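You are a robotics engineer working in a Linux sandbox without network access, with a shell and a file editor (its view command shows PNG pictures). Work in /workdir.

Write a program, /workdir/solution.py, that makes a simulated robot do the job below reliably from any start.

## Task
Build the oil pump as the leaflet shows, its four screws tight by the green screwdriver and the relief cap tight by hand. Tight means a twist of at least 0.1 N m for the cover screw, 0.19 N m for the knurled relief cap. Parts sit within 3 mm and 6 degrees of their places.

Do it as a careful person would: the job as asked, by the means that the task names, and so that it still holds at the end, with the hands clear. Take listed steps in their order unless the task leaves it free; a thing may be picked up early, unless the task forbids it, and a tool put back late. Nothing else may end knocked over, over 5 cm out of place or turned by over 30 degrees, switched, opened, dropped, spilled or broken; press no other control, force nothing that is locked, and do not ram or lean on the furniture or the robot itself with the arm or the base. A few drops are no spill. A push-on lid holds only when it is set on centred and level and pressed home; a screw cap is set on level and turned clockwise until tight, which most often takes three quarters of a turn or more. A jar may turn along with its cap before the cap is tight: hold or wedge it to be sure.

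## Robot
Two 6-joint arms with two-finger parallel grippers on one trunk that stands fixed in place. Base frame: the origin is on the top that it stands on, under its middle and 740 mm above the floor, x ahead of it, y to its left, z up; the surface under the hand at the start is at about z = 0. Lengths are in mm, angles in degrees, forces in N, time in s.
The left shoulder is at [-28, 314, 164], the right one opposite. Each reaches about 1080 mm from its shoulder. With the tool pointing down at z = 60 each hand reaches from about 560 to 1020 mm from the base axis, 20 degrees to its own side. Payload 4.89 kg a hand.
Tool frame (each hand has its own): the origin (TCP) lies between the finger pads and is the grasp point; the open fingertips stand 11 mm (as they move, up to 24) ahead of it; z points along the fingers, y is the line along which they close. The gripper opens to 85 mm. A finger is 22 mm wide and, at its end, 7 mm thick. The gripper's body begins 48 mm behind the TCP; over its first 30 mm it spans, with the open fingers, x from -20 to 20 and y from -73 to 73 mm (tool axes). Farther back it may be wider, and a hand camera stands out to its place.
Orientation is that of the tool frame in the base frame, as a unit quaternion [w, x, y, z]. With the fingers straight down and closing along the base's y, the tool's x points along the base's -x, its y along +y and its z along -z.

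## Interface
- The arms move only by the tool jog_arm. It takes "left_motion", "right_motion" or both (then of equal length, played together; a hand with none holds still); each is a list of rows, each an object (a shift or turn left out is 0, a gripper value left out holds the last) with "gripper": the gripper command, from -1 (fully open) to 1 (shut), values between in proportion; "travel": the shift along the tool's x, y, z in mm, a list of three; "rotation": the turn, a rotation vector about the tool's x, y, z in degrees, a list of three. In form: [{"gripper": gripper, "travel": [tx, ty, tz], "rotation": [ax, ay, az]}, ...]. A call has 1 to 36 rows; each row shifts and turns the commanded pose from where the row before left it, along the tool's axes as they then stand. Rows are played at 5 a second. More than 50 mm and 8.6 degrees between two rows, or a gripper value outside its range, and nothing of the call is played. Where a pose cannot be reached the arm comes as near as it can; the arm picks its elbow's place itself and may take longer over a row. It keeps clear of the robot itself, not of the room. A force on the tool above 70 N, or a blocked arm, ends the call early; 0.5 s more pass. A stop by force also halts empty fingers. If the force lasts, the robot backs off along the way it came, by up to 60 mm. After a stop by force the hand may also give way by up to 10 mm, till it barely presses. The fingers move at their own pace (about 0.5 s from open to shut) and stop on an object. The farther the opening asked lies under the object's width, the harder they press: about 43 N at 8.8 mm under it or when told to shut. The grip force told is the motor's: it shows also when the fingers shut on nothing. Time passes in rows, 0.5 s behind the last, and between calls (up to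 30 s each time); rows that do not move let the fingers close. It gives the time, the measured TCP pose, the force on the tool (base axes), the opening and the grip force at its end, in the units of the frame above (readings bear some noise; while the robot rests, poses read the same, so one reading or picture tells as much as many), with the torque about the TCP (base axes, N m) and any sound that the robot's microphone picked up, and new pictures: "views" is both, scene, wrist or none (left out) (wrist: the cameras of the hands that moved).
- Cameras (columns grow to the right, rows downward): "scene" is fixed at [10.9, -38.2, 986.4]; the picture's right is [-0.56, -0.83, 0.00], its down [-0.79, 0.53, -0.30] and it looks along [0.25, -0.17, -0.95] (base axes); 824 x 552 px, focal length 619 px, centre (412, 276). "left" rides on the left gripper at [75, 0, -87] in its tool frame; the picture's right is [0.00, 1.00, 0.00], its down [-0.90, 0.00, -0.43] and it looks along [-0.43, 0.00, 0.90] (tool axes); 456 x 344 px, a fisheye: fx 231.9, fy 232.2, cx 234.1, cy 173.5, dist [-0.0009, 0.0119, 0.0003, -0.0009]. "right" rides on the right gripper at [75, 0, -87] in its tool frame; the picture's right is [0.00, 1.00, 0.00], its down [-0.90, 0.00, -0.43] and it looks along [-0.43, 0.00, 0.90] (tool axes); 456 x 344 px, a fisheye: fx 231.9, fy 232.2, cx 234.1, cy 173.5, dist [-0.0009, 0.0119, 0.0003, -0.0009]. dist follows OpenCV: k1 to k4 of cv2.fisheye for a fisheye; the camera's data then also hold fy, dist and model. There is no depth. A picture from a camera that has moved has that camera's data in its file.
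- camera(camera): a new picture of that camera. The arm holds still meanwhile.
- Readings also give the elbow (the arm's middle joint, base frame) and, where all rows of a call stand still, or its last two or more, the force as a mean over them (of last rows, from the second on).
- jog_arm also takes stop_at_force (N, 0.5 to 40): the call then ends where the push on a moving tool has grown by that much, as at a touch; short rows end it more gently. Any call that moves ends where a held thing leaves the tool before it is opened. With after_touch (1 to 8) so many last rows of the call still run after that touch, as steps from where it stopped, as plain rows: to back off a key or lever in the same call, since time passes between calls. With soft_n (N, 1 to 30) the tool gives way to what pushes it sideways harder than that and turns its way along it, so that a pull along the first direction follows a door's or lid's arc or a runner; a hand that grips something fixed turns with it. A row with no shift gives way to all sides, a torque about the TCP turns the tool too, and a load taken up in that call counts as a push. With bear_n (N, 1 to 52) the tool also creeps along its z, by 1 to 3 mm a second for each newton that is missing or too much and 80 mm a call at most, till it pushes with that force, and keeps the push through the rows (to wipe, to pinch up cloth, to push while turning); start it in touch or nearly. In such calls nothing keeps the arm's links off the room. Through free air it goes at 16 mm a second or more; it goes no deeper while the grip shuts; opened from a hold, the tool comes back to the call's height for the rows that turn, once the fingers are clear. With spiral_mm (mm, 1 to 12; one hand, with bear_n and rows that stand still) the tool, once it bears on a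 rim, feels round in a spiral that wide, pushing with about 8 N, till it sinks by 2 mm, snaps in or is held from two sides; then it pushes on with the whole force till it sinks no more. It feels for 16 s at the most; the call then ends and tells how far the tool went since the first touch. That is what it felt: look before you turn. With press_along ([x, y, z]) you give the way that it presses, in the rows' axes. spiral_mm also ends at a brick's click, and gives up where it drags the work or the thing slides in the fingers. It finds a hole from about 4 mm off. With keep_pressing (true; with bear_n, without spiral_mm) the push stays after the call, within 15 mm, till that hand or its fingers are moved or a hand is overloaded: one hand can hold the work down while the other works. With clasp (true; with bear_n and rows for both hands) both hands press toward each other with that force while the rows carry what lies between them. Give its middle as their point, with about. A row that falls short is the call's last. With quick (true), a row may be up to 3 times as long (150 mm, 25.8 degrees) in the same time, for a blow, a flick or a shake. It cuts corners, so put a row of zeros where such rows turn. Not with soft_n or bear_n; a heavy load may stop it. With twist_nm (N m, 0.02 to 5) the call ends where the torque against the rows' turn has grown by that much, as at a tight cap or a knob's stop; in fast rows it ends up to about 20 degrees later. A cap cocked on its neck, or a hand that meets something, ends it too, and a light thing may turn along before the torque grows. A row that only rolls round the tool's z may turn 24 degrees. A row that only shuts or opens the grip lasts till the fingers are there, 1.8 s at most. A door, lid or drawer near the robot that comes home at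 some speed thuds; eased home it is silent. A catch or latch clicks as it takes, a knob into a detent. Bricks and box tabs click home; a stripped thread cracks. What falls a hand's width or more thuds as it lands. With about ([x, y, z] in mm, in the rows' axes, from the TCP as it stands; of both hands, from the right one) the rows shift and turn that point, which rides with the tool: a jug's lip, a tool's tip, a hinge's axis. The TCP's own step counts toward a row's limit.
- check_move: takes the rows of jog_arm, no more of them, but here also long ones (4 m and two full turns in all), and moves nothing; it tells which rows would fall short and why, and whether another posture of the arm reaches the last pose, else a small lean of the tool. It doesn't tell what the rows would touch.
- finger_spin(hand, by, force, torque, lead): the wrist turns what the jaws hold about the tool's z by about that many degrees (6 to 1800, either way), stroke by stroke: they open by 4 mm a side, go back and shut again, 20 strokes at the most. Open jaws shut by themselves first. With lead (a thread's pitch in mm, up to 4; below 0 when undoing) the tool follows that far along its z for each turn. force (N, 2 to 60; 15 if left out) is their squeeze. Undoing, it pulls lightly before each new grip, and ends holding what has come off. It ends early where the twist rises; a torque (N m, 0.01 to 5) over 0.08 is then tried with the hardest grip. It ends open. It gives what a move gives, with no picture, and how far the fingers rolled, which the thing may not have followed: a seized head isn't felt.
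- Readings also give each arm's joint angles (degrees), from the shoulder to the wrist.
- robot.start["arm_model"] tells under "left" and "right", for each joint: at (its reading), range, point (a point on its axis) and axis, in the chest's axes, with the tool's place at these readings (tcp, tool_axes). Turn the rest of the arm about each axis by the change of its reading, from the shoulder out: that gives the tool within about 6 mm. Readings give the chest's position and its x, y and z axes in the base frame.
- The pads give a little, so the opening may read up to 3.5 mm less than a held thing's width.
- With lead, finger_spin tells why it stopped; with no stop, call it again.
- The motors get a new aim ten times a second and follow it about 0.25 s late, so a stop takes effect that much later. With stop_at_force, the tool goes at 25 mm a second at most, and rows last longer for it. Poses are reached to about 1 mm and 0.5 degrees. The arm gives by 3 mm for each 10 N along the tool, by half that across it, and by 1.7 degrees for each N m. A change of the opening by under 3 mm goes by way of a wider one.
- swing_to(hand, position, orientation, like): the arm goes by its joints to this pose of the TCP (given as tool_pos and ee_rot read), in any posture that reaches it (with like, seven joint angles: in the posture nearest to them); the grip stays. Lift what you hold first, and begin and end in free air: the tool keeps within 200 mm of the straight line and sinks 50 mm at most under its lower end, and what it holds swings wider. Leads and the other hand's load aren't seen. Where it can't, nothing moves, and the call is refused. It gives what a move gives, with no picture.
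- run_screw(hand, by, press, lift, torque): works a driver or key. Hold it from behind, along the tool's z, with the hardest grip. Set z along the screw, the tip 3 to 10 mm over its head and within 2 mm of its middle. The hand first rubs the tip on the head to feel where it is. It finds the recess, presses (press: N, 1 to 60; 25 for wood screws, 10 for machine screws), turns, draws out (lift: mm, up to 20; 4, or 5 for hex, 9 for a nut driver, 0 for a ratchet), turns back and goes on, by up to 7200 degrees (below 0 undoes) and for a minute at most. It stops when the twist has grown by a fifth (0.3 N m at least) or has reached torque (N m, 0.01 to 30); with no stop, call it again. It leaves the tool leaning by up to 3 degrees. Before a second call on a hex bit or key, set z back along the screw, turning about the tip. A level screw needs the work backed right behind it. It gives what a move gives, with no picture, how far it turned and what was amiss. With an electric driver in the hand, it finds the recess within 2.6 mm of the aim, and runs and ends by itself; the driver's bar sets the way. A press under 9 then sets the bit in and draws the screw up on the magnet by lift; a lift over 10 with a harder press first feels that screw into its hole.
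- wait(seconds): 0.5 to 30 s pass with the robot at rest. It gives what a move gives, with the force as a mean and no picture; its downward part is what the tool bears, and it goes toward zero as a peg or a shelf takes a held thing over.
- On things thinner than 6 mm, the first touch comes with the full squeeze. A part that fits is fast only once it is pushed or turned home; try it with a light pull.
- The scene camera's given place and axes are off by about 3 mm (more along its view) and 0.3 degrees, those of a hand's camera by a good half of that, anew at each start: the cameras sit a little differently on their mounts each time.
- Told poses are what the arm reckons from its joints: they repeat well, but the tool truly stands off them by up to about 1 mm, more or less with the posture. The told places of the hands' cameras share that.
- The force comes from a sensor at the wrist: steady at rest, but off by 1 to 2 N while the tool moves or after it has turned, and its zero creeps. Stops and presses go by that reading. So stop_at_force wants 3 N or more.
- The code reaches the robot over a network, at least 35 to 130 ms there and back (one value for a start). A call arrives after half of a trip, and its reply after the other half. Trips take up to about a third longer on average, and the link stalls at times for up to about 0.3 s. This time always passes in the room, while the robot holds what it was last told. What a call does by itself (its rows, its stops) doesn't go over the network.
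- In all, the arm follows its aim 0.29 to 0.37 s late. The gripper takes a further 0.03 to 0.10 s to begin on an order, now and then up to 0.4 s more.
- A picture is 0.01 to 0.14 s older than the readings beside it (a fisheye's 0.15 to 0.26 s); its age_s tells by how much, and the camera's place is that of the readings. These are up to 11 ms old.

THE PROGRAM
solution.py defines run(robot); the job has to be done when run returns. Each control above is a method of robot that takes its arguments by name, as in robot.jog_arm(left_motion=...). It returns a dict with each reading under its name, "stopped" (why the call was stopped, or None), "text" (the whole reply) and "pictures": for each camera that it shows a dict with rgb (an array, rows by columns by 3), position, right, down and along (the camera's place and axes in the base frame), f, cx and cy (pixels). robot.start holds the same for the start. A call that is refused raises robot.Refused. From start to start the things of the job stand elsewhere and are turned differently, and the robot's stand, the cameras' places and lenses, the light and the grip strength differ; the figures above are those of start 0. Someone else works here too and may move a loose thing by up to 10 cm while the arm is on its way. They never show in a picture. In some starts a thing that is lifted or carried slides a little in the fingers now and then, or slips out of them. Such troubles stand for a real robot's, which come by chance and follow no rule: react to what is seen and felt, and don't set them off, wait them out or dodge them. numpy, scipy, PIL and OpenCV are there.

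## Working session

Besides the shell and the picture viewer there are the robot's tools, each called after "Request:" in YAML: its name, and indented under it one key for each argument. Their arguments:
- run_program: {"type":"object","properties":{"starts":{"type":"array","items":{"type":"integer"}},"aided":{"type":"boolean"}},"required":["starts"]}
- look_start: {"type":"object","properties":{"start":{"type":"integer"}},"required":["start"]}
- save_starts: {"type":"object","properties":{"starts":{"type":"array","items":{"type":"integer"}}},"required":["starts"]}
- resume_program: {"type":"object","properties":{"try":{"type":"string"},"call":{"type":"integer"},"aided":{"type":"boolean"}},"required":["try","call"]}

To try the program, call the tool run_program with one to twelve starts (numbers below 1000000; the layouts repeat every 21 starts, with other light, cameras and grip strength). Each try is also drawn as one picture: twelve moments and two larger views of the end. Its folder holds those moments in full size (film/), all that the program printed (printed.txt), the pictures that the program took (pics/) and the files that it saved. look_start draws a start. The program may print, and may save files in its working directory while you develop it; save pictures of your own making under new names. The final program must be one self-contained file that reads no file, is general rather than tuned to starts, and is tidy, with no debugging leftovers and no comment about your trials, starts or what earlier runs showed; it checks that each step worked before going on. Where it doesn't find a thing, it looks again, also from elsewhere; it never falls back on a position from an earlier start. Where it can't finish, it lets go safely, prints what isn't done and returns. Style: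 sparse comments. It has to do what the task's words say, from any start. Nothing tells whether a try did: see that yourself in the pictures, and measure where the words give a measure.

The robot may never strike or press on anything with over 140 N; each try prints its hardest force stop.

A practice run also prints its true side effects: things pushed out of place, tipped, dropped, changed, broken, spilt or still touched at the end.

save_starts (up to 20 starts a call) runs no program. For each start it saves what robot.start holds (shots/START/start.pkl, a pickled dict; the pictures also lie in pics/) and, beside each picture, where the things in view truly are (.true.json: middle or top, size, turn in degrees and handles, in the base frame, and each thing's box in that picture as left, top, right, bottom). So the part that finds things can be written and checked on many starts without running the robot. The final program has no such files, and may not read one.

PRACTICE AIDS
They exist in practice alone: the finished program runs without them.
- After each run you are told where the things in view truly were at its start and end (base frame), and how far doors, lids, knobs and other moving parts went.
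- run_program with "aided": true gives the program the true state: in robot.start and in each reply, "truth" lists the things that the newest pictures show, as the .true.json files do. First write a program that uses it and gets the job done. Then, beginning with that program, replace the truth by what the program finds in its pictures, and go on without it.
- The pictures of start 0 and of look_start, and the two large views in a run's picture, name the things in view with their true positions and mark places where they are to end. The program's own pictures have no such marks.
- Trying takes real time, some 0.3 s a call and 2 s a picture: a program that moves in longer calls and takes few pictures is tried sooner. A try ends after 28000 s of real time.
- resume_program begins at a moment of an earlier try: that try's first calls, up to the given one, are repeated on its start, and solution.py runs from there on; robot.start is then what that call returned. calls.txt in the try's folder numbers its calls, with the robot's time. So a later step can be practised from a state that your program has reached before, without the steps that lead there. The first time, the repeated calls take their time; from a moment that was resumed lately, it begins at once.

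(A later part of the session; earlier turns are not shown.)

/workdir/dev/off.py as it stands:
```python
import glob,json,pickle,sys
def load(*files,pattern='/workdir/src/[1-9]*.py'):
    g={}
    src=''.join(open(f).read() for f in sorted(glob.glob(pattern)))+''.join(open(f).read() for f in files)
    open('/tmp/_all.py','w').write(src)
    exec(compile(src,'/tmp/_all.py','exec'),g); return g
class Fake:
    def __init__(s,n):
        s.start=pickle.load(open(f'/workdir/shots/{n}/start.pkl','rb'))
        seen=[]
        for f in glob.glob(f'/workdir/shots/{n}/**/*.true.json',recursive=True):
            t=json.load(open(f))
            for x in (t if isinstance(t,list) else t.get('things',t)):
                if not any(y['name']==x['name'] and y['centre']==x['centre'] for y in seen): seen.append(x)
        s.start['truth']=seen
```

```bash
cd /workdir && cat src/60_handle.py src/65_fit.py dev/log.py dev/lg.py dev/exp.py exps/p1.py
```

```text
# ---------------------------------------------------------------- keeping track of the parts

MAT_CORNERS = np.array([(-290.0, -385), (290, 345)])


def survey(rig):
    """Looks over the whole mat and finds the loose parts afresh."""
    views = survey_views(rig)
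    leaflet = next(t for t in rig.things if t.kind == "leaflet")
    leaflet.T = place_leaflet(rig, views)
    for view in views:
        view.backdrop = None
    stale = loose(rig)
    rig.things = [t for t in rig.things if t not in stale]
    discover(rig, views, *(MAT_CORNERS + rig.station[:2, 3]))


def search(rig, point, reach):
    """Finds afresh whatever lies within reach of point."""
    centre, views = np.r_[point[:2], 20], []
    offsets = [(0, 0, 0)] if reach < 70 else [(x, y, 0) for x, y in ((1, 1), (1, -1), (-1, -1), (-1, 1))]
    for spot in centre + 0.5 * reach * np.array(offsets):
        views = look_round(rig, spot, 180 + 0.5 * reach, 3, views)
    stale = [t for t in loose(rig) if np.abs(t.middle - centre)[:2].max() < reach]
    rig.things = [t for t in rig.things if t not in stale]
    low, high = MAT_CORNERS + rig.station[:2, 3]
    discover(rig, views, np.maximum(centre[:2] - reach - 5, low), np.minimum(centre[:2] + reach + 5, high))


def known(rig, kind):
    """The loose parts of a kind; if none is known, they are looked for."""
    for reach in (130, 0, 0):
        parts = [t for t in loose(rig) if t.kind == kind]
        if parts:
            return parts
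        if reach and kind in rig.last_seen:
            search(rig, rig.last_seen.pop(kind), reach)
        else:
            survey(rig)
    return [t for t in loose(rig) if t.kind == kind]


def still_there(rig, view, part):
    """Whether the view shows the part where it was; if so, its place is bettered."""
    others = [t for t in loose(rig) if t is not part]
    seen = match(rig, [view], part.kind, part.middle, 2.5, pose(R=part.T[:3, :3])[None], [lowest(part)], others)
    if seen.quality < 0.3 * part.quality - 0.1:
        return False
    yaw = 0.01 if upright(part) and part.kind not in PLATES else 1
    fit_edges(part, [view], [0.7, 0.7, 0.01, 0.01, 0.01, yaw], others + fixed(rig))
    return True


# ---------------------------------------------------------------- taking and putting

def withdraw(rig, hand, back=35):
    """Takes an empty hand out along its fingers, and a full one straight up."""
    balls, T = rig.hand_balls(hand), rig.aim[hand]
    if height(T, balls) < 100:
        out = T if rig.load[hand] else T @ shift(z=-back)
        rig.line(hand, out, 12)
        rig.glide(hand, raised(out, balls), 15)


def sink(rig, hand, T, step, force=6):
    """A guarded move to T that makes up for how far the tool stands beside its aim."""
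    off = (rig.aim[hand] - rig.tool(hand))[:3, 3] * [1, 1, 0]
    return rig.line(hand, pose(off) @ T, step, stop_at_force=force)["stopped"]


def holding(rig, hand):
    return rig.gap(hand) > 3.0


def grasp(rig, hand, part, grip, width):
    """Shuts the fingers on the part, which they bring into their middle plane."""
    rig.set_opening(hand, 0)
    if not width - 4.5 < rig.gap(hand) < width + 3:
        raise Setback(f"the fingers did not shut on the {part.kind}")
    off = inv(rig.tool(hand)) @ part.T @ grip
    rig.load[hand] = part, shift(off[0, 3], 0, off[2, 3]) @ turn(Y, rotvec(off)[1]) @ inv(grip)


def take(rig, move):
    hand, part = move.hand, move.part
    rig.last_seen[part.kind] = part.middle
    pick = part.T @ move.hold @ move.grip
    rig.set_opening(hand, min(rig.opening[hand], move.opening))
    rig.go(hand, raised(pick @ shift(z=-35), gripper_balls(move.opening)), [pick @ shift(z=-35), pick], [part])
    rig.set_opening(hand, move.opening)
    if not still_there(rig, snap(rig, hand), part) and rig.now["time"] > part.found + 30:
        search(rig, part.middle, 45)
        raise Setback(f"the {part.kind} is not where it was")
    part.T = part.T @ move.hold
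    pick = part.T @ move.grip
    try:
        if sink(rig, hand, pick @ shift(z=-35), 10, 8) or sink(rig, hand, pick, 4, 8):
            raise Setback(f"the fingers met something beside the {part.kind}")
        grasp(rig, hand, part, move.grip, move.width)
    except Setback:
        rig.set_opening(hand, move.opening)
        withdraw(rig, hand)
        search(rig, part.middle, 45)
        raise
    withdraw(rig, hand)


def release(rig, hand, width):
    part, held = rig.load[hand]
    rig.line(hand, rig.tool(hand), 2)
    part.T = rig.tool(hand) @ held
    rig.load[hand] = None
    rig.set_opening(hand, width + 7)
    withdraw(rig, hand)


def fingers(rig, hand):
    tip, y = fingertip(rig.gap(hand)), rig.gap(hand) / 2
    return Thing("fingers", rig.tool(hand), [slab(11, 4, tip - 40, tip, 0, side * (y + 4), 0) for side in (-1, 1)]
                 + [slab(20, 70, -90, tip - 40 - 22), *(slab(14, 14, -60, tip - 38, 0, s * (y + 17)) for s in (-1, 1))])


def unmasked(view):
    view = copy.copy(view)
    view.free = np.ones(view.shape, bool)
    return view


def hover(rig, hand, goal):
    """Carries the load to above goal; gives a picture from there."""
    T = goal @ inv(rig.load[hand][1])
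    rig.go(hand, raised(T, rig.hand_balls(hand), 100), [T], [t for t in rig.things if t.built or t.kind == "base"])
    view = snap(rig, hand)
    if not holding(rig, hand):
        raise Setback("the part has slipped out")
    part, held = rig.load[hand]
    part.T = rig.tool(hand) @ held
    slide = fit_edges(part, [unmasked(view)], [0.7, 0.2, 0.3, 0.1, 0.2, 0.1], [fingers(rig, hand)], rig.tool(hand))
    rig.load[hand] = part, inv(rig.tool(hand)) @ part.T
    return view


def set_down(rig, move):
    hand = move.hand
    hover(rig, hand, move.goal)
    T = move.goal @ inv(rig.load[hand][1])
    if not sink(rig, hand, shift(z=10) @ T, 5):
        sink(rig, hand, shift(z=-4) @ T, 1.0, 4)
    release(rig, hand, move.width)
    move.part.T[2, 3] -= lowest(move.part)


def free_spots(rig, part):
    """Places on the mat with room round them, the nearest and roomiest first."""
    spots = carry(rig.station, lattice((-190, -300), (150, 260), 20, 12).reshape(-1, 3))
    room = np.min([t.distance(spots) for t in rig.things if t is not part], 0) - part.high[:2].max()
    feet = np.min([norm((spots - SHOULDER * m)[:, :2]) for m in MIRROR.values()], 0)
    cost = norm(spots - part.middle) / 250 + 25 / np.clip(room, 1, 80) + 100 * ((room < 25) | (feet < 150))
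    return [(cost[i], pose(spots[i] * [1, 1, 0])) for i in np.argsort(cost) if cost[i] < 50]


def plan_staging(rig, part, goals):
    """A move that stands the part on a free spot from which it can be taken to goals."""
    spots, tried = [], []
    for cost, T in free_spots(rig, part):
        if len(spots) < 5 and len(tried) < 14 and all(norm(T[:3, 3] - p) > 50 for p in tried):
            tried.append(T[:3, 3])
            was, part.T = part.T, T
            onward = plan_move(rig, part, goals, 2.1)
            part.T = was
            if onward:
                spots.append((cost + onward.cost, T))
    return plan_move(rig, part, spots) if spots else None


def tidy_up(rig):
    """After a setback: empties the hands, and looks for whatever has fallen."""
    for hand in HANDS:
        if rig.load[hand] and not holding(rig, hand):
            part, rig.load[hand] = rig.load[hand][0], None
            rig.things.remove(part)
            rig.last_seen[part.kind] = rig.tool(hand)[:3, 3]
        withdraw(rig, hand)
        if rig.load[hand]:
            part, held = rig.load[hand]
            targets = np.vstack([T @ spins(part.kind) for _, T in free_spots(rig, part)[:40]])
            width = rig.gap(hand)
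            good = np.flatnonzero(access(rig, hand, targets @ inv(held), width, width + 7, part) > 0.3)
            if not len(good):
                raise Setback(f"no room to put the {part.kind} down")
            set_down(rig, Move(0, part, hand, width, width, inv(held), pose(), targets[good[0]]))


# ---------------------------------------------------------------- fitting parts

# Where a part belongs; the height of its foot when it may first touch; at which heights it may be let go.
Seat = collections.namedtuple("Seat", "kind x y z entry releases")
PUMP = ([Seat("dowel", 0, y, 16.5, 28, [16.5]) for y in (45, -45)]
        + [Seat("housing", 0, 0, 28, 57.5, [28]), Seat("drive", 0, 16, 17.5, 35, [17.5]),
           Seat("idler", 0, -16, 17.5, 35, [17.5]), Seat("cover", 0, 0, 46, 84.5, [46]),
           Seat("bush", 0, 16, 47, 84.5, [47]), Seat("bush", 0, -16, 47, 68.5, [47])]
        + [Seat("screw", x, y, 27.3, 58, [28, 33]) for x, y in SCREW_SEATS])
VALVE = [Seat("piston", 0, -92, 22, 52, [43, 47.5]), Seat("spring", 0, -92, 44, 52, [44, 47.5]),
         Seat("cap", 0, -92, 44.5, 55, [44.5])]
TWISTS = {"idler": 18, "drive": 10, "housing": 1.2, "cover": 1.2}


def sight_station(rig, view):
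    """The station's pose as this view shows it."""
    built = [t for t in rig.things if t.built]
    mark = Thing("base", rig.station)
    fit_edges(mark, [view], [1, 1, 0.01, 0.01, 0.01, 0.01], built)
    return mark.T


def bear(rig, hand, force, twist=0.0, rows=5, **options):
    """Presses the load down, turning it to and fro about its axis by twist."""
    T, axis = rig.aim[hand], pose((rig.tool(hand) @ rig.load[hand][1])[:3, 3])
    swings = np.sin(np.linspace(0, 2 * np.pi, 21)[1:]) * twist if twist else np.zeros(rows)
    return rig.play(hand, [axis @ turn(Z, a) @ inv(axis) @ T for a in swings],
                    bear_n=force, press_along=(-T[2, :3]).tolist(), **options)


def push_home(rig, hand, seat, goal):
    """Lowers the load into its seat, feeling for the way in wherever it catches."""
    T = goal @ inv(rig.load[hand][1])

    def short():
        return rig.tool(hand)[2, 3] - T[2, 3]

    above = seat.entry - (goal[2, 3] - rig.station[2, 3])
    caught = sink(rig, hand, shift(z=above + 9) @ T, 5) or sink(rig, hand, shift(z=above + 3) @ T, 1.5)
    remedies = []
    for _ in range(14):
        if not caught:
            sink(rig, hand, shift(z=-2.0 * (goal[2, 3] < seat.z + 1.5)) @ T, 1.2)
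        if short() < 1.5:
            return True
        before = short()
        remedies = remedies or [{}, {"twist": TWISTS.get(seat.kind, 5)}, {"spiral_mm": 4}, {"spiral_mm": 6}, None]
        remedy = remedies.pop(0)
        if remedy is None:
            return False
        bear(rig, hand, 11, **remedy)
        caught = short() > before - 1.5
        if not caught:
            remedies, T = [], pose([*rig.tool(hand)[:2, 3], T[2, 3]], rig.tool(hand)[:3, :3])
    return False


def install(rig, seat):
    """Finds a part for the seat and builds it in."""
    goals = [(1.5 * i, rig.station @ shift(seat.x, seat.y, z)) for i, z in enumerate(seat.releases)]
    parts = known(rig, seat.kind)
    if not parts:
        raise Setback(f"no {seat.kind} is to be seen")
    moves = [m for m in (plan_move(rig, part, goals, 5.1) for part in parts) if m]
    if not moves:
        moves = [m for m in (plan_staging(rig, part, goals) for part in parts) if m]
        if not moves:
            raise Setback(f"the {seat.kind} cannot be reached")
        move = min(moves, key=lambda m: m.cost)
        take(rig, move)
        set_down(rig, move)
        return False
    move = min(moves, key=lambda m: m.cost)
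    hand, part = move.hand, move.part
    take(rig, move)
    view = hover(rig, hand, move.goal)
    goal = sight_station(rig, view) @ inv(rig.station) @ move.goal
    if not push_home(rig, hand, seat, goal):
        raise Setback(f"the {seat.kind} does not go in")
    if goal[2, 3] < seat.z + 0.3 and seat.kind not in ("spring", "cap"):
        bear(rig, hand, 16, rows=7)
    release(rig, hand, move.width)
    part.T, part.built = rig.station @ shift(seat.x, seat.y, seat.z), True
    snap(rig, hand)
    return True


def persist(rig, job, *args):
    """Repeats a job until it tells that it is done."""
    for _ in range(9):
        try:
            if job(rig, *args):
                return
        except Setback as trouble:
            print("trying again:", trouble)
            tidy_up(rig)
    raise Setback("too many tries")


def find_station(rig):
    pictures = rig.robot.start["pictures"]
    rig.station, plain = guess_station([View(rig, pictures[name], name if name in HANDS else None) for name in pictures])
    rig.things += [Thing(kind, rig.station) for kind in ("base", "gear rack", "pin rack", "neighbour")]
    rig.things += [Thing("leaflet", rig.station @ shift(*at) @ LEAN) for at in ((185, -25), (227.5, 525))]
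    rough = rig.station
    calibrate(rig, [view for hand in HANDS for view in look_round(rig, carry(rough, [0, 0, 28]), 200, 4, hands=[hand])])
    for thing in rig.things[2:]:
        thing.T = rig.station @ inv(rough) @ thing.T


import pickle,time,sys,traceback,zlib
np.set_printoptions(precision=1,suppress=True,linewidth=220)
NAMES={'dowel pin':'dowel','gear housing':'housing','long-shafted drive gear':'drive','black idler gear':'idler','pump cover':'cover','bronze bush':'bush','relief piston':'piston','relief spring':'spring','cover screw':'screw','knurled relief cap':'cap','green cross screwdriver':'driver'}
LOG=[];T00=time.time()
def state(rig):
    return dict(now={k:v for k,v in rig.now.items() if k not in('pictures','truth')},station=rig.station,mount=dict(rig.mount),opening=dict(rig.opening),aim=dict(rig.aim),
      things=[(t.kind,t.T.copy(),t.built,getattr(t,'quality',0)) for t in rig.things],
      load={h:l and (rig.things.index(l[0]) if l[0] in rig.things else -1,l[1].copy()) for h,l in rig.load.items()})
def snap(rig,hand):
    rig.read(rig.robot.wait(seconds=0.5)); o=rig.robot.camera(camera=hand); p=o['pictures'][hand]; rig.truth=o.get('truth')
    tag=sys._getframe(1).f_code.co_name
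    if tag=='look': tag='/'.join(f.name for f in traceback.extract_stack()[-6:-3] if not f.name.startswith(('<','w')))
    with open('log.pkl','ab') as f: pickle.dump(dict(pic=p,hand=hand,truth=rig.truth,tag=tag,**state(rig)),f)
    LOG.append(tag)
    return View(rig,p,hand)
def true_of(rig,kind,near):
    c=[t for t in (getattr(rig,'truth',None) or []) if NAMES.get(t['name'])==kind]
    if not c: return 'unseen'
    t=min(c,key=lambda t:norm(t['centre']-near)); return 'true-belief %s tilt %s'%(t['centre']-near,t['tilt'])
def note(rig,*a): print('[%d p%d c%d]'%(rig.now['time'],len(LOG),NC[0]),*a,flush=True)
NC=[0]
def traced(name,after=None,before=None):
    f=globals()[name]
    def w(*a,**k):
        if before: before(*a,**k)
        r=f(*a,**k)
        if after: after(r,*a,**k)
        return r
    globals()[name]=w
def count_calls(robot):
    for n in('jog_arm','camera','wait','run_screw','finger_spin','swing_to','check_move'):
        def mk(f):
            def g(*a,**k): NC[0]+=1; return f(*a,**k)
            return g
        try: setattr(robot,n,mk(getattr(robot,n)))
        except Exception as e: print(e)
def extra(rig): return [l for l in rig.now['text'].split('\n') if not l.startswith(('left','right','chest','time','stops so'))]
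def rel(rig,p): return carry(inv(rig.station),p)
def load_at(rig,h): return rel(rig,(rig.tool(h)@rig.load[h][1])[:3,3]) if rig.load[h] else ''
traced('take',before=lambda rig,m:note(rig,'TAKE',m.part.kind,rel(rig,m.part.middle),'tilt %d'%angle(m.part.axis,Z),m.hand,'cost %.1f w%d/%d pitch %d'%(m.cost,m.width,m.opening,angle(m.grip[:3,2],-Z)),'to',rel(rig,m.goal[:3,3])))
traced('still_there',lambda r,rig,v,p:note(rig,'  there',r,true_of(rig,p.kind,p.middle)))
traced('grasp',lambda r,rig,h,p,g,w:note(rig,'  gap',rig.gap(h),'off',(rig.load[h][1]@g)[:3,3]))
traced('hover',lambda r,rig,h,g:note(rig,'  hover gap',rig.gap(h),true_of(rig,rig.load[h][0].kind,rig.load[h][0].middle),'held',rig.load[h][1][:3,3]))
traced('sight_station',lambda r,rig,v:note(rig,'  station',(inv(rig.station)@r)[:3,3]))
traced('sink',lambda r,rig,h,T,*a,**k:(r or rig.load[h] and a[0]<1.3) and note(rig,'  sink',load_at(rig,h),extra(rig)))
traced('bear',lambda r,rig,h,*a,**k:note(rig,'  bear',a,k,load_at(rig,h),extra(rig)))
traced('install',lambda r,rig,s:r and note(rig,'DONE',s.kind,true_of(rig,s.kind,carry(rig.station,[s.x,s.y,s.z+Thing(s.kind,pose()).length/2]))))
traced('search',lambda r,rig,p,reach:note(rig,'searched',rel(rig,p),reach,[(t.kind,rel(rig,t.middle),int(angle(t.axis,Z)),round(float(t.quality),2)) for t in loose(rig) if t.found==rig.now['time']]))
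traced('survey',lambda r,rig:note(rig,'survey',rig.station[:3,3],collections.Counter(t.kind for t in loose(rig))-collections.Counter(COUNTS),'missing',collections.Counter(COUNTS)-collections.Counter(t.kind for t in rig.things),'real %d'%(time.time()-T00)))
_follow=Rig.follow
def _f(self,h,path):
    ok=_follow(self,h,path)
    if not ok: note(self,'BALKED',h,extra(self),self.q(h),np.round(path[-1]),self.q(OTHER[h]))
    return ok
Rig.follow=_f
import sys,time,pickle,glob;sys.path.insert(0,'/workdir/dev')
from data import *
g=load('/workdir/dev/exp.py');globals().update(g);np.set_printoptions(precision=1,suppress=True,linewidth=200)
cv2.setNumThreads(1)
def log(run):
    out=[]
    with open(glob.glob(f'/workdir/runs/{run}*/log.pkl')[0],'rb') as f:
        while True:
            try: out.append(pickle.load(f))
            except EOFError: return out
def rig_of(l):
    r=Rig(Still(l['now']));r.station=l['station'];r.mount=l['mount'];r.things=[];r.opening=l['opening'];r.aim=l['aim']
    for k,T,b,q in l['things']:
        t=Thing(k,T);t.built=b;t.quality=q;t.found=0;r.things.append(t)
    r.load={h:x and (r.things[x[0]],x[1]) for h,x in l['load'].items()}
    return r
def view_of(l,r=None):
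    r=r or rig_of(l);v=View(r,l['pic'],l['hand']);v.raw=l['pic']['rgb'];v.truth=l['truth'];v.tag=l['tag'];return v
def true_near(l,kind,p):
    c=[t for t in truth_things(l['truth'] or []) if t.kind==kind]
    return min(c,key=lambda t:norm(t.middle-p)) if c else None

import pickle,time,sys
sys.path.insert(0,'/workdir/dev')
NAMES={'dowel pin':'dowel','gear housing':'housing','long-shafted drive gear':'drive','black idler gear':'idler','pump cover':'cover','bronze bush':'bush','relief piston':'piston','relief spring':'spring','cover screw':'screw','knurled relief cap':'cap','green cross screwdriver':'driver'}
def truth_things(tr):
    out=[]
    for t in tr:
        if t['name'] not in NAMES: continue
        th=Thing(NAMES[t['name']],pose())
        if th.kind=='driver': R=turn(Z,t['yaw'])@turn(Y,-90)
        elif th.kind in('housing','cover'): R=turn(Z,t['yaw']+90)
        else: R=turn(Z,t['yaw'])@turn(Y,t['tilt'])
        th.T=pose(t['centre'])@R@shift(z=-th.length/2); th.raw=t; out.append(th)
    return out
def setup(robot,st=None):
    r=Rig(robot); th=truth_things(robot.start.get('truth',[]))
    if st is None:
        d=max((t for t in th if t.kind=='dowel'),key=lambda t:t.T[1,3]); st=d.T[:2,3]+[40,173]
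    r.station=shift(*st)
    r.things+=th+[Thing(k,r.station) for k in('base','gear rack','pin rack','neighbour')]
    r.pics=[]
    return r
def pic(r,h,tag=''):
    o=r.robot.camera(camera=h);p=o['pictures'][h];p['tool']=r.tool(h) if h!='scene' else None;p['gap']=r.gap(h) if h!='scene' else 0;p['truth']=o.get('truth');p['tag']=tag;p['hand']=h
    p['q']={k:r.q(k) for k in HANDS};p['tools']={k:r.tool(k) for k in HANDS};p['gaps']={k:r.gap(k) for k in HANDS}
    r.pics.append(p);pickle.dump(r.pics,open('pics.pkl','wb'));return p
def say(r,h,tag=''):
    o=r.now;print(tag,'|',o['time'],o[h+'_tool_pos'],'F',o[h+'_wrist_force'],'M',o[h+'_ft_torque'],'gap',o[h+'_finger_gap'],o[h+'_gripper_force'],'|',o['stopped'],[l for l in o['text'].split('\n') if not l.startswith(('left','right','chest','time','stops so')) and l!=o['stopped']])
def tell(p,kind):
    print('   truth',[(t['centre'],t['yaw'],t['tilt']) for t in p['truth'] if NAMES.get(t['name'])==kind])
def run(robot):
    count_calls(robot)
    rig=Rig(robot)
    try:
        find_station(rig); survey(rig)
        for seat in PUMP+VALVE: persist(rig,install,seat)
    except Exception: traceback.print_exc(file=sys.stdout)
    note(rig,'END real %d'%(time.time()-T00))
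```

```bash
cd /workdir && cat exps/e3.py; ls exps
```

```text
from off import Fake
def built(r):
    S=r.station
    for k,xyz in [('dowel',(0,45,16.5)),('dowel',(0,-45,16.5)),('housing',(0,0,28)),('drive',(0,16,17.5)),('idler',(0,-16,17.5)),('cover',(0,0,46)),('bush',(0,16,47)),('bush',(0,-16,47))]+[('screw',(x,y,27)) for x in(20,-20) for y in(43,-43)]:
        r.things.append(Thing(k,S@shift(*xyz)))
def side(s,roll,flip,depth,width,lean=0):
    return shift(z=s)@turn(Z,roll)@turn(Y,90-lean)@DOWN@turn(Z,180*flip)@shift(z=depth-fingertip(width))
def run(robot):
    f=Fake(13); r0=setup(f)
    r=Rig(robot); r.station=S=r0.station; r.pics=[]; h='right'
    r.things=[t for t in r0.things if t.kind in('trunk','base','gear rack','pin rack','neighbour','piston','spring','cap','driver')]; built(r)
    dr=[t for t in r.things if t.kind=='driver'][0]
    print(dr.T.round(2))
    dr.T=dr.T@shift(z=160)@turn(Y,3.5)@shift(z=-160)
    print(dr.T.round(2))
    roll=0 if dr.T[2,0]>0 else 180
    G1=side(160,roll,0,11,32); print((dr.T@G1).round(2))
    opts=[side(160,roll,fl,11,32) for fl in (0,1)]
    sp=spare_room(r,h,[dr.T@g for g in opts],[(0,0,gripper_balls(50),()),(60,0,gripper_balls(50),())]);print(sp)
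    G1=opts[sp.argmax()]
    P=dr.T@G1
    r.set_opening(h,50); r.go(h,P@shift(z=-60),[P],[dr]); pic(r,h,'pre')
    r.line(h,P,15); say(r,h,'at'); r.set_opening(h,0); say(r,h,'shut')
    r.load[h]=(dr,inv(r.tool(h))@dr.T); r.line(h,shift(z=60)@P,15); say(r,h,'up'); tell(pic(r,h,'held'),'driver')
    t0=time.time()
    D=np.array([shift(x,y,z)@turn(Z,a)@turn(Y,b)@turn(Z,c)@shift(z=-130) for x in(330,430) for y in(-150,-50,50) for z in (300,380) for a in range(0,360,30) for b in(0,30,60,90) for c in range(0,360,45)])
    ck=lambda w,back:[(0,0,gripper_balls(w),[dr]),(back,0,gripper_balls(w),[dr])]
    s1=spare_room(r,'right',D@G1,ck(55,75)); D=D[s1>15]; print(len(D))
    G2s=[side(85,roll+a,fl,10,6) for a in(90,-90) for fl in(0,1)]
    G3s=[shift(z=166+fingertip(32))@turn(Z,roll+a)@DOWN for a in (0,180)]
    s2=np.array([spare_room(r,'left',D@g,ck(40,75)) for g in G2s]);k=s2.max(0)>15;D=D[k];s2=s2[:,k]
    s3=np.array([spare_room(r,'right',D@g,ck(55,90)) for g in G3s]);print(len(D),(s3.max(0)>15).sum(),time.time()-t0)
    r.load[h]=None;res=[]
    for i in np.flatnonzero(s3.max(0)>15):
        for j in np.flatnonzero(s2[:,i]>15):
            ql=joints('left',D[i]@G2s[j])[0];k=s3[:,i].argmax()
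            qr=joints('right',np.array([D[i]@G1,D[i]@G3s[k]]))
            c=r.clearance('right',qr,gripper_balls(55),[dr],ql).min()
            if c>5: res.append((np.abs(qr[0]-qr[1]).sum()+np.abs(qr[0]-r.q(h)).sum()*.5+np.abs(qr[:,4]-90).max()+abs(ql[4]-90)-3*min(c,25),i,j,k,c))
    res.sort();print(len(res),res[:3],time.time()-t0)
    _,i,j,k,c=res[0];D=D[i];G2=G2s[j];G3=G3s[k];print(D.round(2),joints('left',D@G2).round(),joints('right',np.array([D@G1,D@G3])).round())
    r.load[h]=(dr,inv(G1))
    def only(h,T):
        p=r.route(h,joints(h,T)[0]);r.follow(h,p)
    r.go(h,D@G1); r.set_opening('left',40); only('left',D@G2@shift(z=-75)); tell(pic(r,'left','pre'),'driver')
    r.line('left',D@G2,10); say(r,'left','at'); pic(r,'left','at'); say(r,h,'r')
    r.set_opening('left',0); say(r,'left','shut'); say(r,h,'r')
    r.set_opening(h,55); r.load[h]=None; r.load['left']=(dr,inv(G2)); r.line(h,D@G1@shift(z=-75),15); tell(pic(r,h,'off'),'driver'); pic(r,'left','vice')
    only(h,D@G3@shift(z=-90)); pic(r,h,'rear')
    r.line(h,D@G3,10); say(r,h,'at'); r.set_opening(h,0); say(r,h,'shut'); say(r,'left','l')
    r.set_opening('left',40); r.load['left']=None; r.load[h]=(dr,inv(G3)); r.line('left',D@G2@shift(z=-75),15); tell(pic(r,h,'rear held'),'driver'); pic(r,'left','off')
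    r.park('left')
    Q=S@shift(20,43,67.5+8)@turn(Z,0)@G3
    r.go(h,shift(z=40)@Q,[Q]); r.line(h,Q,10); say(r,h,'over'); tell(pic(r,h,'over'),'driver'); tell(r.pics[-1],'screw')
    pickle.dump((G1,G2,G3,D,dr.T),open('/workdir/v/drv.pkl','wb'))
collect.py
e1.py
e2.py
e3.py
e4.py
p1.py
```

```bash
cd /workdir && cat runs/026_start3/printed.txt | cut -c1-230; cat dev/t_plan.py dev/data.py dev/off.py dev/vt.py dev/sheet.py
```

```text
[72 p10 c36] BALKED right [] [-11.9 -47.9 137.3  75.8 115.6  95.2] [ -4. -47. 138.  77. 117. 119.] [  42.5   27.9   91.2  109.1   61.6 -110.1]
[225 p35 c121] survey [ 300.7 -187.5   -0.5] Counter() missing Counter() real 291
[225 p35 c121] TAKE dowel [ -39.9 -172.5   24.5] tilt 0 left cost 1.2 w8/24 pitch 0 to [ 0.  45.  16.5]
[274 p36 c129]   there True true-belief [-0.6  0.   0.9] tilt 0
[279 p36 c132]   gap 8.2 off [0.4 0.  0.6]
[285 p37 c137]   hover gap 8.2 true-belief [ 0.4 -0.4  0.5] tilt 0 held [ 0.3 -0.  47.2]
[285 p37 c137]   station [-0.1 -0.1 -0. ]
[292 p37 c140]   sink [-0.2 44.4 27.3] ["stopped in row 7 (left hand): the force on the tool changed by as much as was asked; the commanded pose now lies on the row's line, as far along as the tool got"]
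[294 p37 c141]   bear (11,) {} [-0.4 44.9 21.6] []
[296 p37 c142]   sink [-0.6 44.7 18.4] []
[297 p37 c143]   bear (11,) {} [-0.4 44.9 16.1] []
[298 p37 c144]   sink [-0.4 44.9 16.1] []
[301 p37 c145]   bear (16,) {'rows': 7} [-0.4 44.8 16.1] []
[307 p38 c151] DONE dowel true-belief [-0.7 -0.5  0.5] tilt 0
[307 p38 c151] TAKE dowel [ -40.  -210.5   24.5] tilt 0 left cost 0.9 w8/24 pitch 0 to [  0.  -45.   16.5]
[313 p39 c156]   there True true-belief [-0.7 -0.1  0.9] tilt 0
[319 p39 c159]   gap 8.2 off [ 0.1  0.  -0.4]
[324 p40 c164]   hover gap 8.2 true-belief [-0.1 -0.3  0.8] tilt 0 held [ 0.  -0.  46.2]
[324 p40 c164]   station [-0.1  0.1 -0. ]
[332 p40 c167]   sink [ -0.4 -45.2  26.5] ["stopped in row 7 (left hand): the force on the tool changed by as much as was asked; the commanded pose now lies on the row's line, as far along as the tool got"]
[334 p40 c168]   bear (11,) {} [ -0.  -45.1  15.5] []
[335 p40 c169]   sink [ -0.1 -45.1  15.6] ["stopped in row 2 (left hand): the force on the tool changed by as much as was asked; the commanded pose now lies on the row's line, as far along as the tool got"]
[337 p40 c170]   bear (16,) {'rows': 7} [ -0.  -45.2  15.4] []
[343 p41 c176] DONE dowel true-belief [-0.7  0.5  0.4] tilt 0
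[343 p41 c176] TAKE housing [132.9 209.3   9.5] tilt 0 right cost 1.3 w58/74 pitch 0 to [ 0.  0. 28.]
[357 p42 c182]   there True true-belief [-0.8  0.2  0. ] tilt 0
[364 p42 c185]   gap 58.1 off [-0.1  0.   0.6]
[370 p43 c190]   hover gap 58.1 true-belief [-0.3 -0.1  0.9] tilt 0 held [-0.1 -0.3 24.3]
[370 p43 c190]   station [-0.1  0.6  0. ]
[381 p43 c193]   sink [-0.3  0.9 28.4] ["stopped in row 29 (right hand): the force on the tool changed by as much as was asked; the commanded pose now lies on the row's line, as far along as the tool got"]
[383 p43 c194]   bear (16,) {'rows': 7} [ 0.1  1.  27.5] []
[389 p44 c200] DONE housing true-belief [-0.7  0.5  0.5] tilt 0
[389 p44 c200] TAKE drive [-201.1  127.3   34. ] tilt 0 right cost 0.5 w12/28 pitch 0 to [-0.  16.  17.5]
[395 p45 c205]   there True true-belief [-0.5 -1.   0.5] tilt 0
[401 p45 c208]   gap 11.7 off [-0.4  0.   0.3]
[407 p46 c213]   hover gap 11.7 true-belief [-0.3  0.2  0. ] tilt 0 held [-0.4 -0.  71. ]
[407 p46 c213]   station [0.2 0.4 0. ]
[416 p46 c216]   sink [-0.2 16.5 17.6] ["stopped in row 19 (right hand): the force on the tool changed by as much as was asked; the commanded pose now lies on the row's line, as far along as the tool got"]
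[418 p46 c217]   bear (16,) {'rows': 7} [-0.2 16.6 17.5] []
[424 p47 c223] DONE drive true-belief [-0.7  0.5  0.5] tilt 0
[424 p47 c223] TAKE idler [ 83.  -83.5  25.9] tilt 0 right cost 0.5 w12/28 pitch 0 to [  0.  -16.   17.5]
[431 p48 c228]   there True true-belief [-0.5  0.1  0.5] tilt 0
[436 p48 c231]   gap 12.1 off [0.1 0.  0.5]
[442 p49 c236]   hover gap 12.1 true-belief [-0.3 -0.  -0.1] tilt 1 held [-0.2  0.  60.1]
[442 p49 c236]   station [0.4 0.3 0. ]
[451 p49 c239]   sink [  0.2 -15.3  17.3] ["stopped in row 19 (right hand): the force on the tool changed by as much as was asked; the commanded pose now lies on the row's line, as far along as the tool got"]
[453 p49 c240]   bear (16,) {'rows': 7} [ -0.  -15.3  17.2] []
[459 p50 c246] DONE idler true-belief [-0.7  0.5  0.4] tilt 0
[459 p50 c246] TAKE cover [153.8  34.9   6.5] tilt 0 right cost 1.3 w58/74 pitch 0 to [-0.  0. 46.]
[466 p51 c251]   there True true-belief [-0.7 -0.3  0. ] tilt 0
[473 p51 c254]   gap 58.1 off [-0.2  0.   0.4]
[478 p52 c259]   hover gap 58.1 true-belief [-0.2  0.2 -3.6] tilt 0 held [ 0.7  0.  23.1]
[478 p52 c259]   station [-0.1  0.4  0. ]
[489 p52 c262]   sink [ 0.3  0.  50.8] ["stopped in row 34 (right hand): the force on the tool changed by as much as was asked; the commanded pose now lies on the row's line, as far along as the tool got"]
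[491 p52 c263]   bear (11,) {} [ 0.7  0.2 50.4] []
[495 p52 c264]   bear (11,) {'twist': 1.2} [ 0.7  0.6 50. ] []
[512 p52 c265]   bear (11,) {'spiral_mm': 4} [-0.6 -2.  48.4] ['the right tool went since the first touch: [-0.8, -3.8, -1.6]']
[513 p52 c266]   sink [-0.8 -1.7 48.4] ["stopped in row 1 (right hand): the force on the tool changed by as much as was asked; the commanded pose now lies on the row's line, as far along as the tool got"]
[515 p52 c267]   bear (11,) {} [-0.7 -1.6 48.2] []
[520 p52 c268]   bear (11,) {'twist': 1.2} [-0.2 -1.4 47.9] []
[537 p52 c269]   bear (11,) {'spiral_mm': 4} [-3.1  0.9 45.9] ['the right tool went since the first touch: [-2.7, 2.5, -1.9]']
[538 p52 c270]   sink [-3.2  0.7 45.9] []
[540 p52 c271]   bear (16,) {'rows': 7} [-3.1  0.7 45.8] []
[547 p53 c277] DONE cover true-belief [-2.7  0.5  0.5] tilt 0
[547 p53 c277] TAKE bush [-170.8  -10.3   10.4] tilt 0 left cost 1.4 w25/41 pitch 0 to [-0. 16. 47.]
[562 p54 c283]   there True true-belief [-0.7 -0.2  0. ] tilt 0
[568 p54 c286]   gap 26.1 off [-0.5  0.  -0.2]
[573 p55 c291]   hover gap 26.1 true-belief [ 0.  -0.2 -0.5] tilt 0 held [-0.9  0.  37.5]
[573 p55 c291]   station [-0.4 -0.3 -0. ]
[583 p55 c294]   sink [-0.  15.9 58.6] ["stopped in row 28 (left hand): the force on the tool changed by as much as was asked; the commanded pose now lies on the row's line, as far along as the tool got"]
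[585 p55 c295]   bear (11,) {} [-0.  15.8 58.6] []
[589 p55 c296]   bear (11,) {'twist': 5} [ 0.  15.4 58.4] []
[594 p55 c297]   bear (11,) {'spiral_mm': 4} [-1.4 16.4 47.4] ['the left tool went since the first touch: [-1.0, 0.7, -11.0]', 'stopped in row 5 (left hand): it sank and bears again, or is held from two sides; the commanded pose i
[595 p55 c298]   sink [-1.4 16.4 47.4] []
[597 p55 c299]   bear (16,) {'rows': 7} [-1.4 16.3 47.4] []
[603 p56 c305] DONE bush true-belief [-1.7  0.5  0.5] tilt 0
[603 p56 c305] TAKE bush [-166.7  -66.4   10.4] tilt 0 left cost 1.2 w25/41 pitch 0 to [  0. -16.  47.]
[609 p57 c310]   there True true-belief [-0.7 -0.1  0. ] tilt 0
[616 p57 c313]   gap 25.4 off [-0.3  0.  -0.1]
[621 p58 c318]   hover gap 25.4 true-belief [0.2 0.4 0.5] tilt 0 held [-0.6  0.1 37.6]
[621 p58 c318]   station [-0.1 -0.2 -0. ]
[629 p58 c321]   sink [  0.1 -16.3  58.3] ["stopped in row 16 (left hand): the force on the tool changed by as much as was asked; the commanded pose now lies on the row's line, as far along as the tool got"]
[631 p58 c322]   bear (11,) {} [  0.1 -16.5  58.2] []
[635 p58 c323]   bear (11,) {'twist': 5} [ -0.1 -17.1  57.3] []
[640 p58 c324]   bear (11,) {'spiral_mm': 4} [ -1.  -16.4  46.5] ['the left tool went since the first touch: [-0.7, 0.2, -11.0]', 'stopped in row 5 (left hand): it sank and bears again, or is held from two sides; the commanded pos
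[641 p58 c325]   sink [ -1.  -16.4  46.5] []
[643 p58 c326]   bear (16,) {'rows': 7} [ -1.  -16.4  46.5] []
[650 p59 c332] DONE bush true-belief [-1.7 -0.5  0.4] tilt 0
[650 p59 c332] TAKE screw [-107.8  -32.9   20.4] tilt 0 left cost 1.1 w11/27 pitch 0 to [20. 43. 28.]
[661 p60 c337]   there True true-belief [-1.  -0.7 -0. ] tilt 0
[666 p60 c340]   gap 10.9 off [-0.2  0.  -0.6]
[673 p61 c346]   hover gap 10.9 true-belief [ 0.  -0.7 -0.3] tilt 1 held [ 0.1 -0.  56. ]
[673 p61 c346]   station [-0. -0. -0.]
[684 p61 c349]   sink [19.4 42.8 27.7] ["stopped in row 30 (left hand): the force on the tool changed by as much as was asked; the commanded pose now lies on the row's line, as far along as the tool got"]
[686 p61 c350]   bear (16,) {'rows': 7} [19.4 42.9 27.6] []
[693 p62 c356] DONE screw true-belief [-0.7  0.5  0.2] tilt 0
[693 p62 c356] TAKE screw [  88.  -157.6   20.4] tilt 0 right cost 1.2 w11/27 pitch 0 to [-20. -43.  28.]
[705 p63 c361]   there True true-belief [-0.6  0.3 -0. ] tilt 0
[711 p63 c364]   gap 10.9 off [ 0.   0.  -0.4]
[721 p64 c370]   hover gap 10.9 true-belief [-0.6  0.1  1.4] tilt 1 held [-0.1  0.  56.2]
[721 p64 c370]   station [0.3 0.2 0. ]
[731 p64 c373]   sink [-20.1 -42.6  27.1] ["stopped in row 30 (right hand): the force on the tool changed by as much as was asked; the commanded pose now lies on the row's line, as far along as the tool got"]
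[733 p64 c374]   bear (16,) {'rows': 7} [-20.1 -42.6  26.9] []
[739 p65 c380] DONE screw true-belief [-0.7  0.5  0.1] tilt 0
[739 p65 c380] TAKE screw [  68.6 -220.9   20.4] tilt 0 right cost 1.1 w11/27 pitch 0 to [-20.  43.  28.]
[748 p66 c385]   there True true-belief [-0.3 -0.5  0. ] tilt 0
[753 p66 c388]   gap 10.5 off [0.7 0.  0.3]
[762 p67 c394]   hover gap 10.5 true-belief [-0.  -0.3 -0.3] tilt 2 held [ 0.9 -0.  57. ]
[762 p67 c394]   station [ 0.1 -0.1  0. ]
[767 p67 c397]   sink [-19.5  43.3  58.4] ["stopped in row 4 (right hand): the force on the tool changed by as much as was asked; the commanded pose now lies on the row's line, as far along as the tool got"]
[769 p67 c398]   bear (11,) {} [-19.   43.1  58.3] []
[774 p67 c399]   bear (11,) {'twist': 5} [-18.9  43.3  58.2] []
[779 p67 c400]   bear (11,) {'spiral_mm': 4} [-20.6  43.6  27.5] ['the right tool went since the first touch: [-1.4, 0.2, -30.8]', 'stopped in row 5 (right hand): it sank and bears again, or is held from two sides; the commanded p
[780 p67 c401]   sink [-20.6  43.6  27.5] []
[783 p67 c402]   bear (16,) {'rows': 7} [-20.6  43.6  27.5] []
[789 p68 c408] DONE screw true-belief [-0.7  0.5  0.2] tilt 0
[789 p68 c408] TAKE screw [  82.2 -283.8   20.4] tilt 0 right cost 3.2 w11/27 pitch 11 to [ 20. -43.  33.]
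[797 p69 c413]   there True true-belief [-0.7 -0.8  0. ] tilt 0
[802 p69 c416]   gap 10.9 off [ 0.3  0.  -0.2]
[809 p70 c421]   hover gap 10.9 true-belief [ 0.7 -0.8  0.1] tilt 2 held [-7.3  0.  55.7]
[809 p70 c421]   station [0.2 0.5 0. ]
[818 p70 c424]   sink [ 20.9 -42.1  33.9] []
[824 p71 c430] DONE screw true-belief [-0.7  0.5  0.1] tilt 0
[824 p71 c430] TAKE piston [  40.7 -346.9   11.4] tilt 0 right cost 4.5 w14/30 pitch 24 to [  0. -92.  43.]
[838 p72 c435]   there True true-belief [-0.2 -0.9  0. ] tilt 0
[844 p72 c438]   gap 14.0 off [-0.2  0.  -0.2]
[850 p73 c443]   hover gap 14.0 true-belief [ 0.1 -0.7  0.1] tilt 1 held [13.8 -0.  37.5]
[850 p73 c443]   station [-0.  0.  0.]
[857 p73 c446]   sink [ -0.7 -91.6  50.6] ["stopped in row 7 (right hand): the force on the tool changed by as much as was asked; the commanded pose now lies on the row's line, as far along as the tool got"]
[858 p73 c447]   bear (11,) {} [ -0.9 -91.8  42.8] []
[860 p73 c448]   sink [ -0.7 -91.8  45.1] []
[861 p73 c449]   bear (11,) {} [ -0.6 -91.5  39.1] []
[864 p73 c450]   sink [ -0.8 -91.7  41.6] []
[869 p74 c456] DONE piston true-belief [-0.6  0.5  0.4] tilt 0
[869 p74 c456] TAKE spring [-103.   -77.4   13.4] tilt 0 left cost 1.1 w13/29 pitch 0 to [ -0. -92.  44.]
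[885 p75 c464]   there True true-belief [-0.7 -0.1 -0. ] tilt 0
[891 p75 c467]   gap 12.5 off [0.2 0.  0.1]
[910 p76 c475]   hover gap 12.5 true-belief [-0.2  0.9 -0.6] tilt 0 held [-0.   0.  38.7]
[910 p76 c475]   station [ 0.1  0.  -0. ]
[917 p76 c478]   sink [ -0.1 -91.8  44.5] ["stopped in row 11 (left hand): the force on the tool changed by as much as was asked; the commanded pose now lies on the row's line, as far along as the tool got"]
[923 p77 c484] DONE spring true-belief [-0.6  0.5  0.4] tilt 0
[923 p77 c484] TAKE cap [150.3 -73.1  19.4] tilt 0 right cost 0.6 w32/48 pitch 0 to [ -0.  -92.   44.5]
[935 p78 c490]   there True true-belief [-1.   0.4  0. ] tilt 0
[941 p78 c493]   gap 31.6 off [ 0.5  0.  -0.3]
[947 p79 c498]   hover gap 31.6 true-belief [-0.5 -0.   0.3] tilt 0 held [ 0.9  0.  39.5]
[947 p79 c498]   station [ 0.7 -0.1 -0. ]
[954 p79 c501]   sink [  0.3 -91.9  44.9] ["stopped in row 13 (right hand): the force on the tool changed by as much as was asked; the commanded pose now lies on the row's line, as far along as the tool got"]
[960 p80 c507] DONE cap true-belief [-0.6  0.5 -0.1] tilt 0
[960 p80 c507] END real 1469
import sys;sys.path.insert(0,'/workdir/dev')
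from vt import *
A={**{n:(300,-187) for n in (0,1,3,6,7,9,10,11,13,15,19)},**{n:(300,-487) for n in(2,4,5,17)},8:(300,-587),**ST}
SEQ=[('dowel',(0,45,16.5),16.5),('dowel',(0,-45,16.5),16.5),('housing',(0,0,28),30),('drive',(0,16,17.5),17.5),('idler',(0,-16,17.5),17.5),('cover',(0,0,46),47.5),('bush',(0,16,47),47),('bush',(0,-16,47),47)]+[('screw',(*xy,27.3),28) for xy in SCREW_SEATS]+[('piston',(0,-92,22),46),('spring',(0,-92,44),44),('cap',(0,-92,44.5),44.5)]
def scene(n):
    f=Fake(n);r=Rig(f);r.station=shift(*A[n])
    r.things+=[Thing(k,r.station) for k in('base','gear rack','pin rack','neighbour')]
    L=LEAF.get(n,(321,-20));r.things+=[Thing('leaflet',r.station@shift(L[0]-96.5,L[1])@LEAN),Thing('leaflet',r.station@shift(227.5,525)@LEAN)]
    if n in SETS: r.things+=[Thing(k,shift(*(A[n]-cal[n][0][:2,3]))@T) for k,T in pickle.load(open(f'/workdir/v/found{n}.pkl','rb'))]
    else:
        r.things+=truth_things(f.start['truth'])
        if not any(t.kind=='driver' for t in r.things): r.things.append(Thing('driver',r.station@shift(140,-340,3)@turn(Z,90)@turn(Y,86.5)))
    return r
if __name__=='__main__':
  for n in map(int,sys.argv[1:]):
    r=scene(n);out=[];t0=time.time()
    for kind,xyz,rel in SEQ:
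        c=[t for t in loose(r) if t.kind==kind]
        if not c: continue
        ms=[(plan_move(r,t,[r.station@shift(*xyz[:2],rel)]),t) for t in c]
        m,t=min(ms,key=lambda m:m[0].cost if m[0] else 999)
        if m is None or m.cost>2.6 : out.append('%s%s %s'%(kind,'' if upright(t) else '(%d)'%angle(t.axis,Z),'NONE' if m is None else '%s c%.1f w%d/%d p%d'%(m.hand[0],m.cost,m.width,m.opening,angle(m.place[1][:3,2],-Z))))
        t.T=r.station@shift(*xyz);t.built=True
    print(n,round(time.time()-t0),out,flush=True)
import pickle,sys,numpy as np
sys.path.insert(0,'/workdir/dev')
from sheet import *
from off import *
SETS={12:'020_start12',0:'021_start0',4:'021_start4',14:'021_start14',16:'021_start16',18:'021_start18',19:'021_start19'}
def data(n): return pickle.load(open(f'/workdir/runs/{SETS[n]}/data.pkl','rb'))
class Still:
    def __init__(s,now): s.start=now
def views_of(g,d,sel=lambda l:True,mount=None):
    out=[]
    for l in d['log']:
        if not sel(l): continue
        r=g['Rig'](Still(l['now']))
        if mount: r.mount=mount
        v=g['View'](r,l['pic'],l['hand']); v.raw=l["pic"]["rgb"]; v.tag=l['tag']; v.truth=l['truth']; v.now=l['now']; out.append(v)
    return out
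ST={12:(300,-387),0:(300,-187),4:(300,-487),14:(250,-587),16:(250,-487),18:(250,-437),19:(300,-187)}
def overlay(g,v,things,centre=None,half=60,s=4,others=()):
    c=v.project(np.array(centre if centre is not None else things[0].middle));x0,y0=np.round(c).astype(int)-half
    M=np.array([[s,0,(-x0+.5)*s-.5],[0,s,(-y0+.5)*s-.5]],float)
    im=cv2.warpAffine(bright(v.raw),M,(2*half*s,2*half*s),flags=cv2.INTER_CUBIC)
    for t in things:
        p,_=g['edges'](t,v.eye,others)
        for u in v.project(p)@M[:,:2].T+M[:,2]:
            cv2.circle(im,(int(round(u[0])),int(round(u[1]))),0 if s<3 else 1,(255,0,255),-1)
    return im
import glob,json,pickle,sys
def load(*files,pattern='/workdir/src/[1-9]*.py'):
    g={}
    src=''.join(open(f).read() for f in sorted(glob.glob(pattern)))+''.join(open(f).read() for f in files)
    open('/tmp/_all.py','w').write(src)
    exec(compile(src,'/tmp/_all.py','exec'),g); return g
class Fake:
    def __init__(s,n):
        s.start=pickle.load(open(f'/workdir/shots/{n}/start.pkl','rb'))
        seen=[]
        for f in glob.glob(f'/workdir/shots/{n}/**/*.true.json',recursive=True):
            t=json.load(open(f))
            for x in (t if isinstance(t,list) else t.get('things',t)):
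                if not any(y['name']==x['name'] and y['centre']==x['centre'] for y in seen): seen.append(x)
        s.start['truth']=seen
import sys,time;sys.path.insert(0,'/workdir/dev')
from data import *
g=load('/workdir/dev/exp.py');globals().update(g);np.set_printoptions(precision=1,suppress=True,linewidth=200)
cv2.setNumThreads(1)
cal=pickle.load(open('/workdir/v/cal.pkl','rb'))
ERR=[0]
LEAF={12:(324,-25),0:(324,25),4:(324,-25),14:(324,-25),16:(331,-9),18:(293,-27),19:(321,-66)}
def world(n,sel=lambda l:True):
    d=data(n);r=Rig(Still(d['log'][0]['now']));r.station,r.mount=cal[n]
    r.things+=[Thing(k,r.station) for k in('base','gear rack','pin rack','neighbour')]
    r.things.append(Thing('leaflet',r.station@shift(LEAF[n][0]-96.5,LEAF[n][1])@turn(Y,26.8)))
    r.things.append(Thing('leaflet',r.station@shift(227.5,525)@turn(Y,26.8)))
    V=views_of(g,d,sel,r.mount)
    ERR[0]=(r.station[:3,3]-[*ST[n],0])*[1,1,0]
    return r,V
def truths(V):
    seen={}
    for v in V:
        for t in v.truth:
            for k in [k for k in seen if k[0]==t['name'] and (norm(np.array(k[1])-t['centre'])<6 or t['name'] not in('dowel pin','cover screw','bronze bush'))]: del seen[k]
            seen[t['name'],tuple(t['centre'])]=t
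    return truth_things(seen.values())
def compare(found,th,verbose=True):
    found=list(found);bad=0
    for t in sorted(th,key=lambda t:t.kind):
        c=[f for f in found if f.kind==t.kind and norm(f.middle-t.middle)<25]
        if not c: print('   MISSED',t.kind,t.middle,t.raw['tilt']);bad+=1;continue
        f=min(c,key=lambda f:norm(f.middle-t.middle));found.remove(f)
        e=f.middle-t.middle-ERR[0];ang=abs(wrap(heading(f.T[:3,0])-heading(t.T[:3,0]),180)) if t.kind in PLATES else abs(angle(f.axis,Z)-angle(t.axis,Z))
        if verbose or norm(e)>2 or ang>3 or f.quality<.5: print('   %-8s'%t.kind,e,'ang %.1f tilt %d/%d  q %.2f s %d'%(ang,angle(f.axis,Z),angle(t.axis,Z),f.quality,f.score))
    for f in found: print('   EXTRA',f.kind,f.middle,'tilt %d q %.2f s %d'%(angle(f.axis,Z),f.quality,f.score))
import sys,pickle,numpy as np,cv2
from PIL import Image
def bright(im,g=0.75): return (255*(im/255.)**g).astype(np.uint8)
def sheet(ims,cols,name,s=1.0,labels=None):
    ims=[cv2.resize(np.ascontiguousarray(i),None,fx=s,fy=s,interpolation=cv2.INTER_CUBIC if s>1 else cv2.INTER_AREA) for i in ims]
    h=max(i.shape[0] for i in ims);w=max(i.shape[1] for i in ims)
    rows=(len(ims)+cols-1)//cols
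    g=np.zeros((rows*h,cols*w,3),np.uint8)
    for k,i in enumerate(ims):
        if i.ndim==2:i=np.dstack([i]*3)
        i=i.copy();cv2.putText(i,str(labels[k] if labels else k),(3,14),0,0.5,(255,255,0),1)
        g[k//cols*h:k//cols*h+i.shape[0],k%cols*w:k%cols*w+i.shape[1]]=i
    Image.fromarray(g).save('/workdir/v/'+name+'.png')
```

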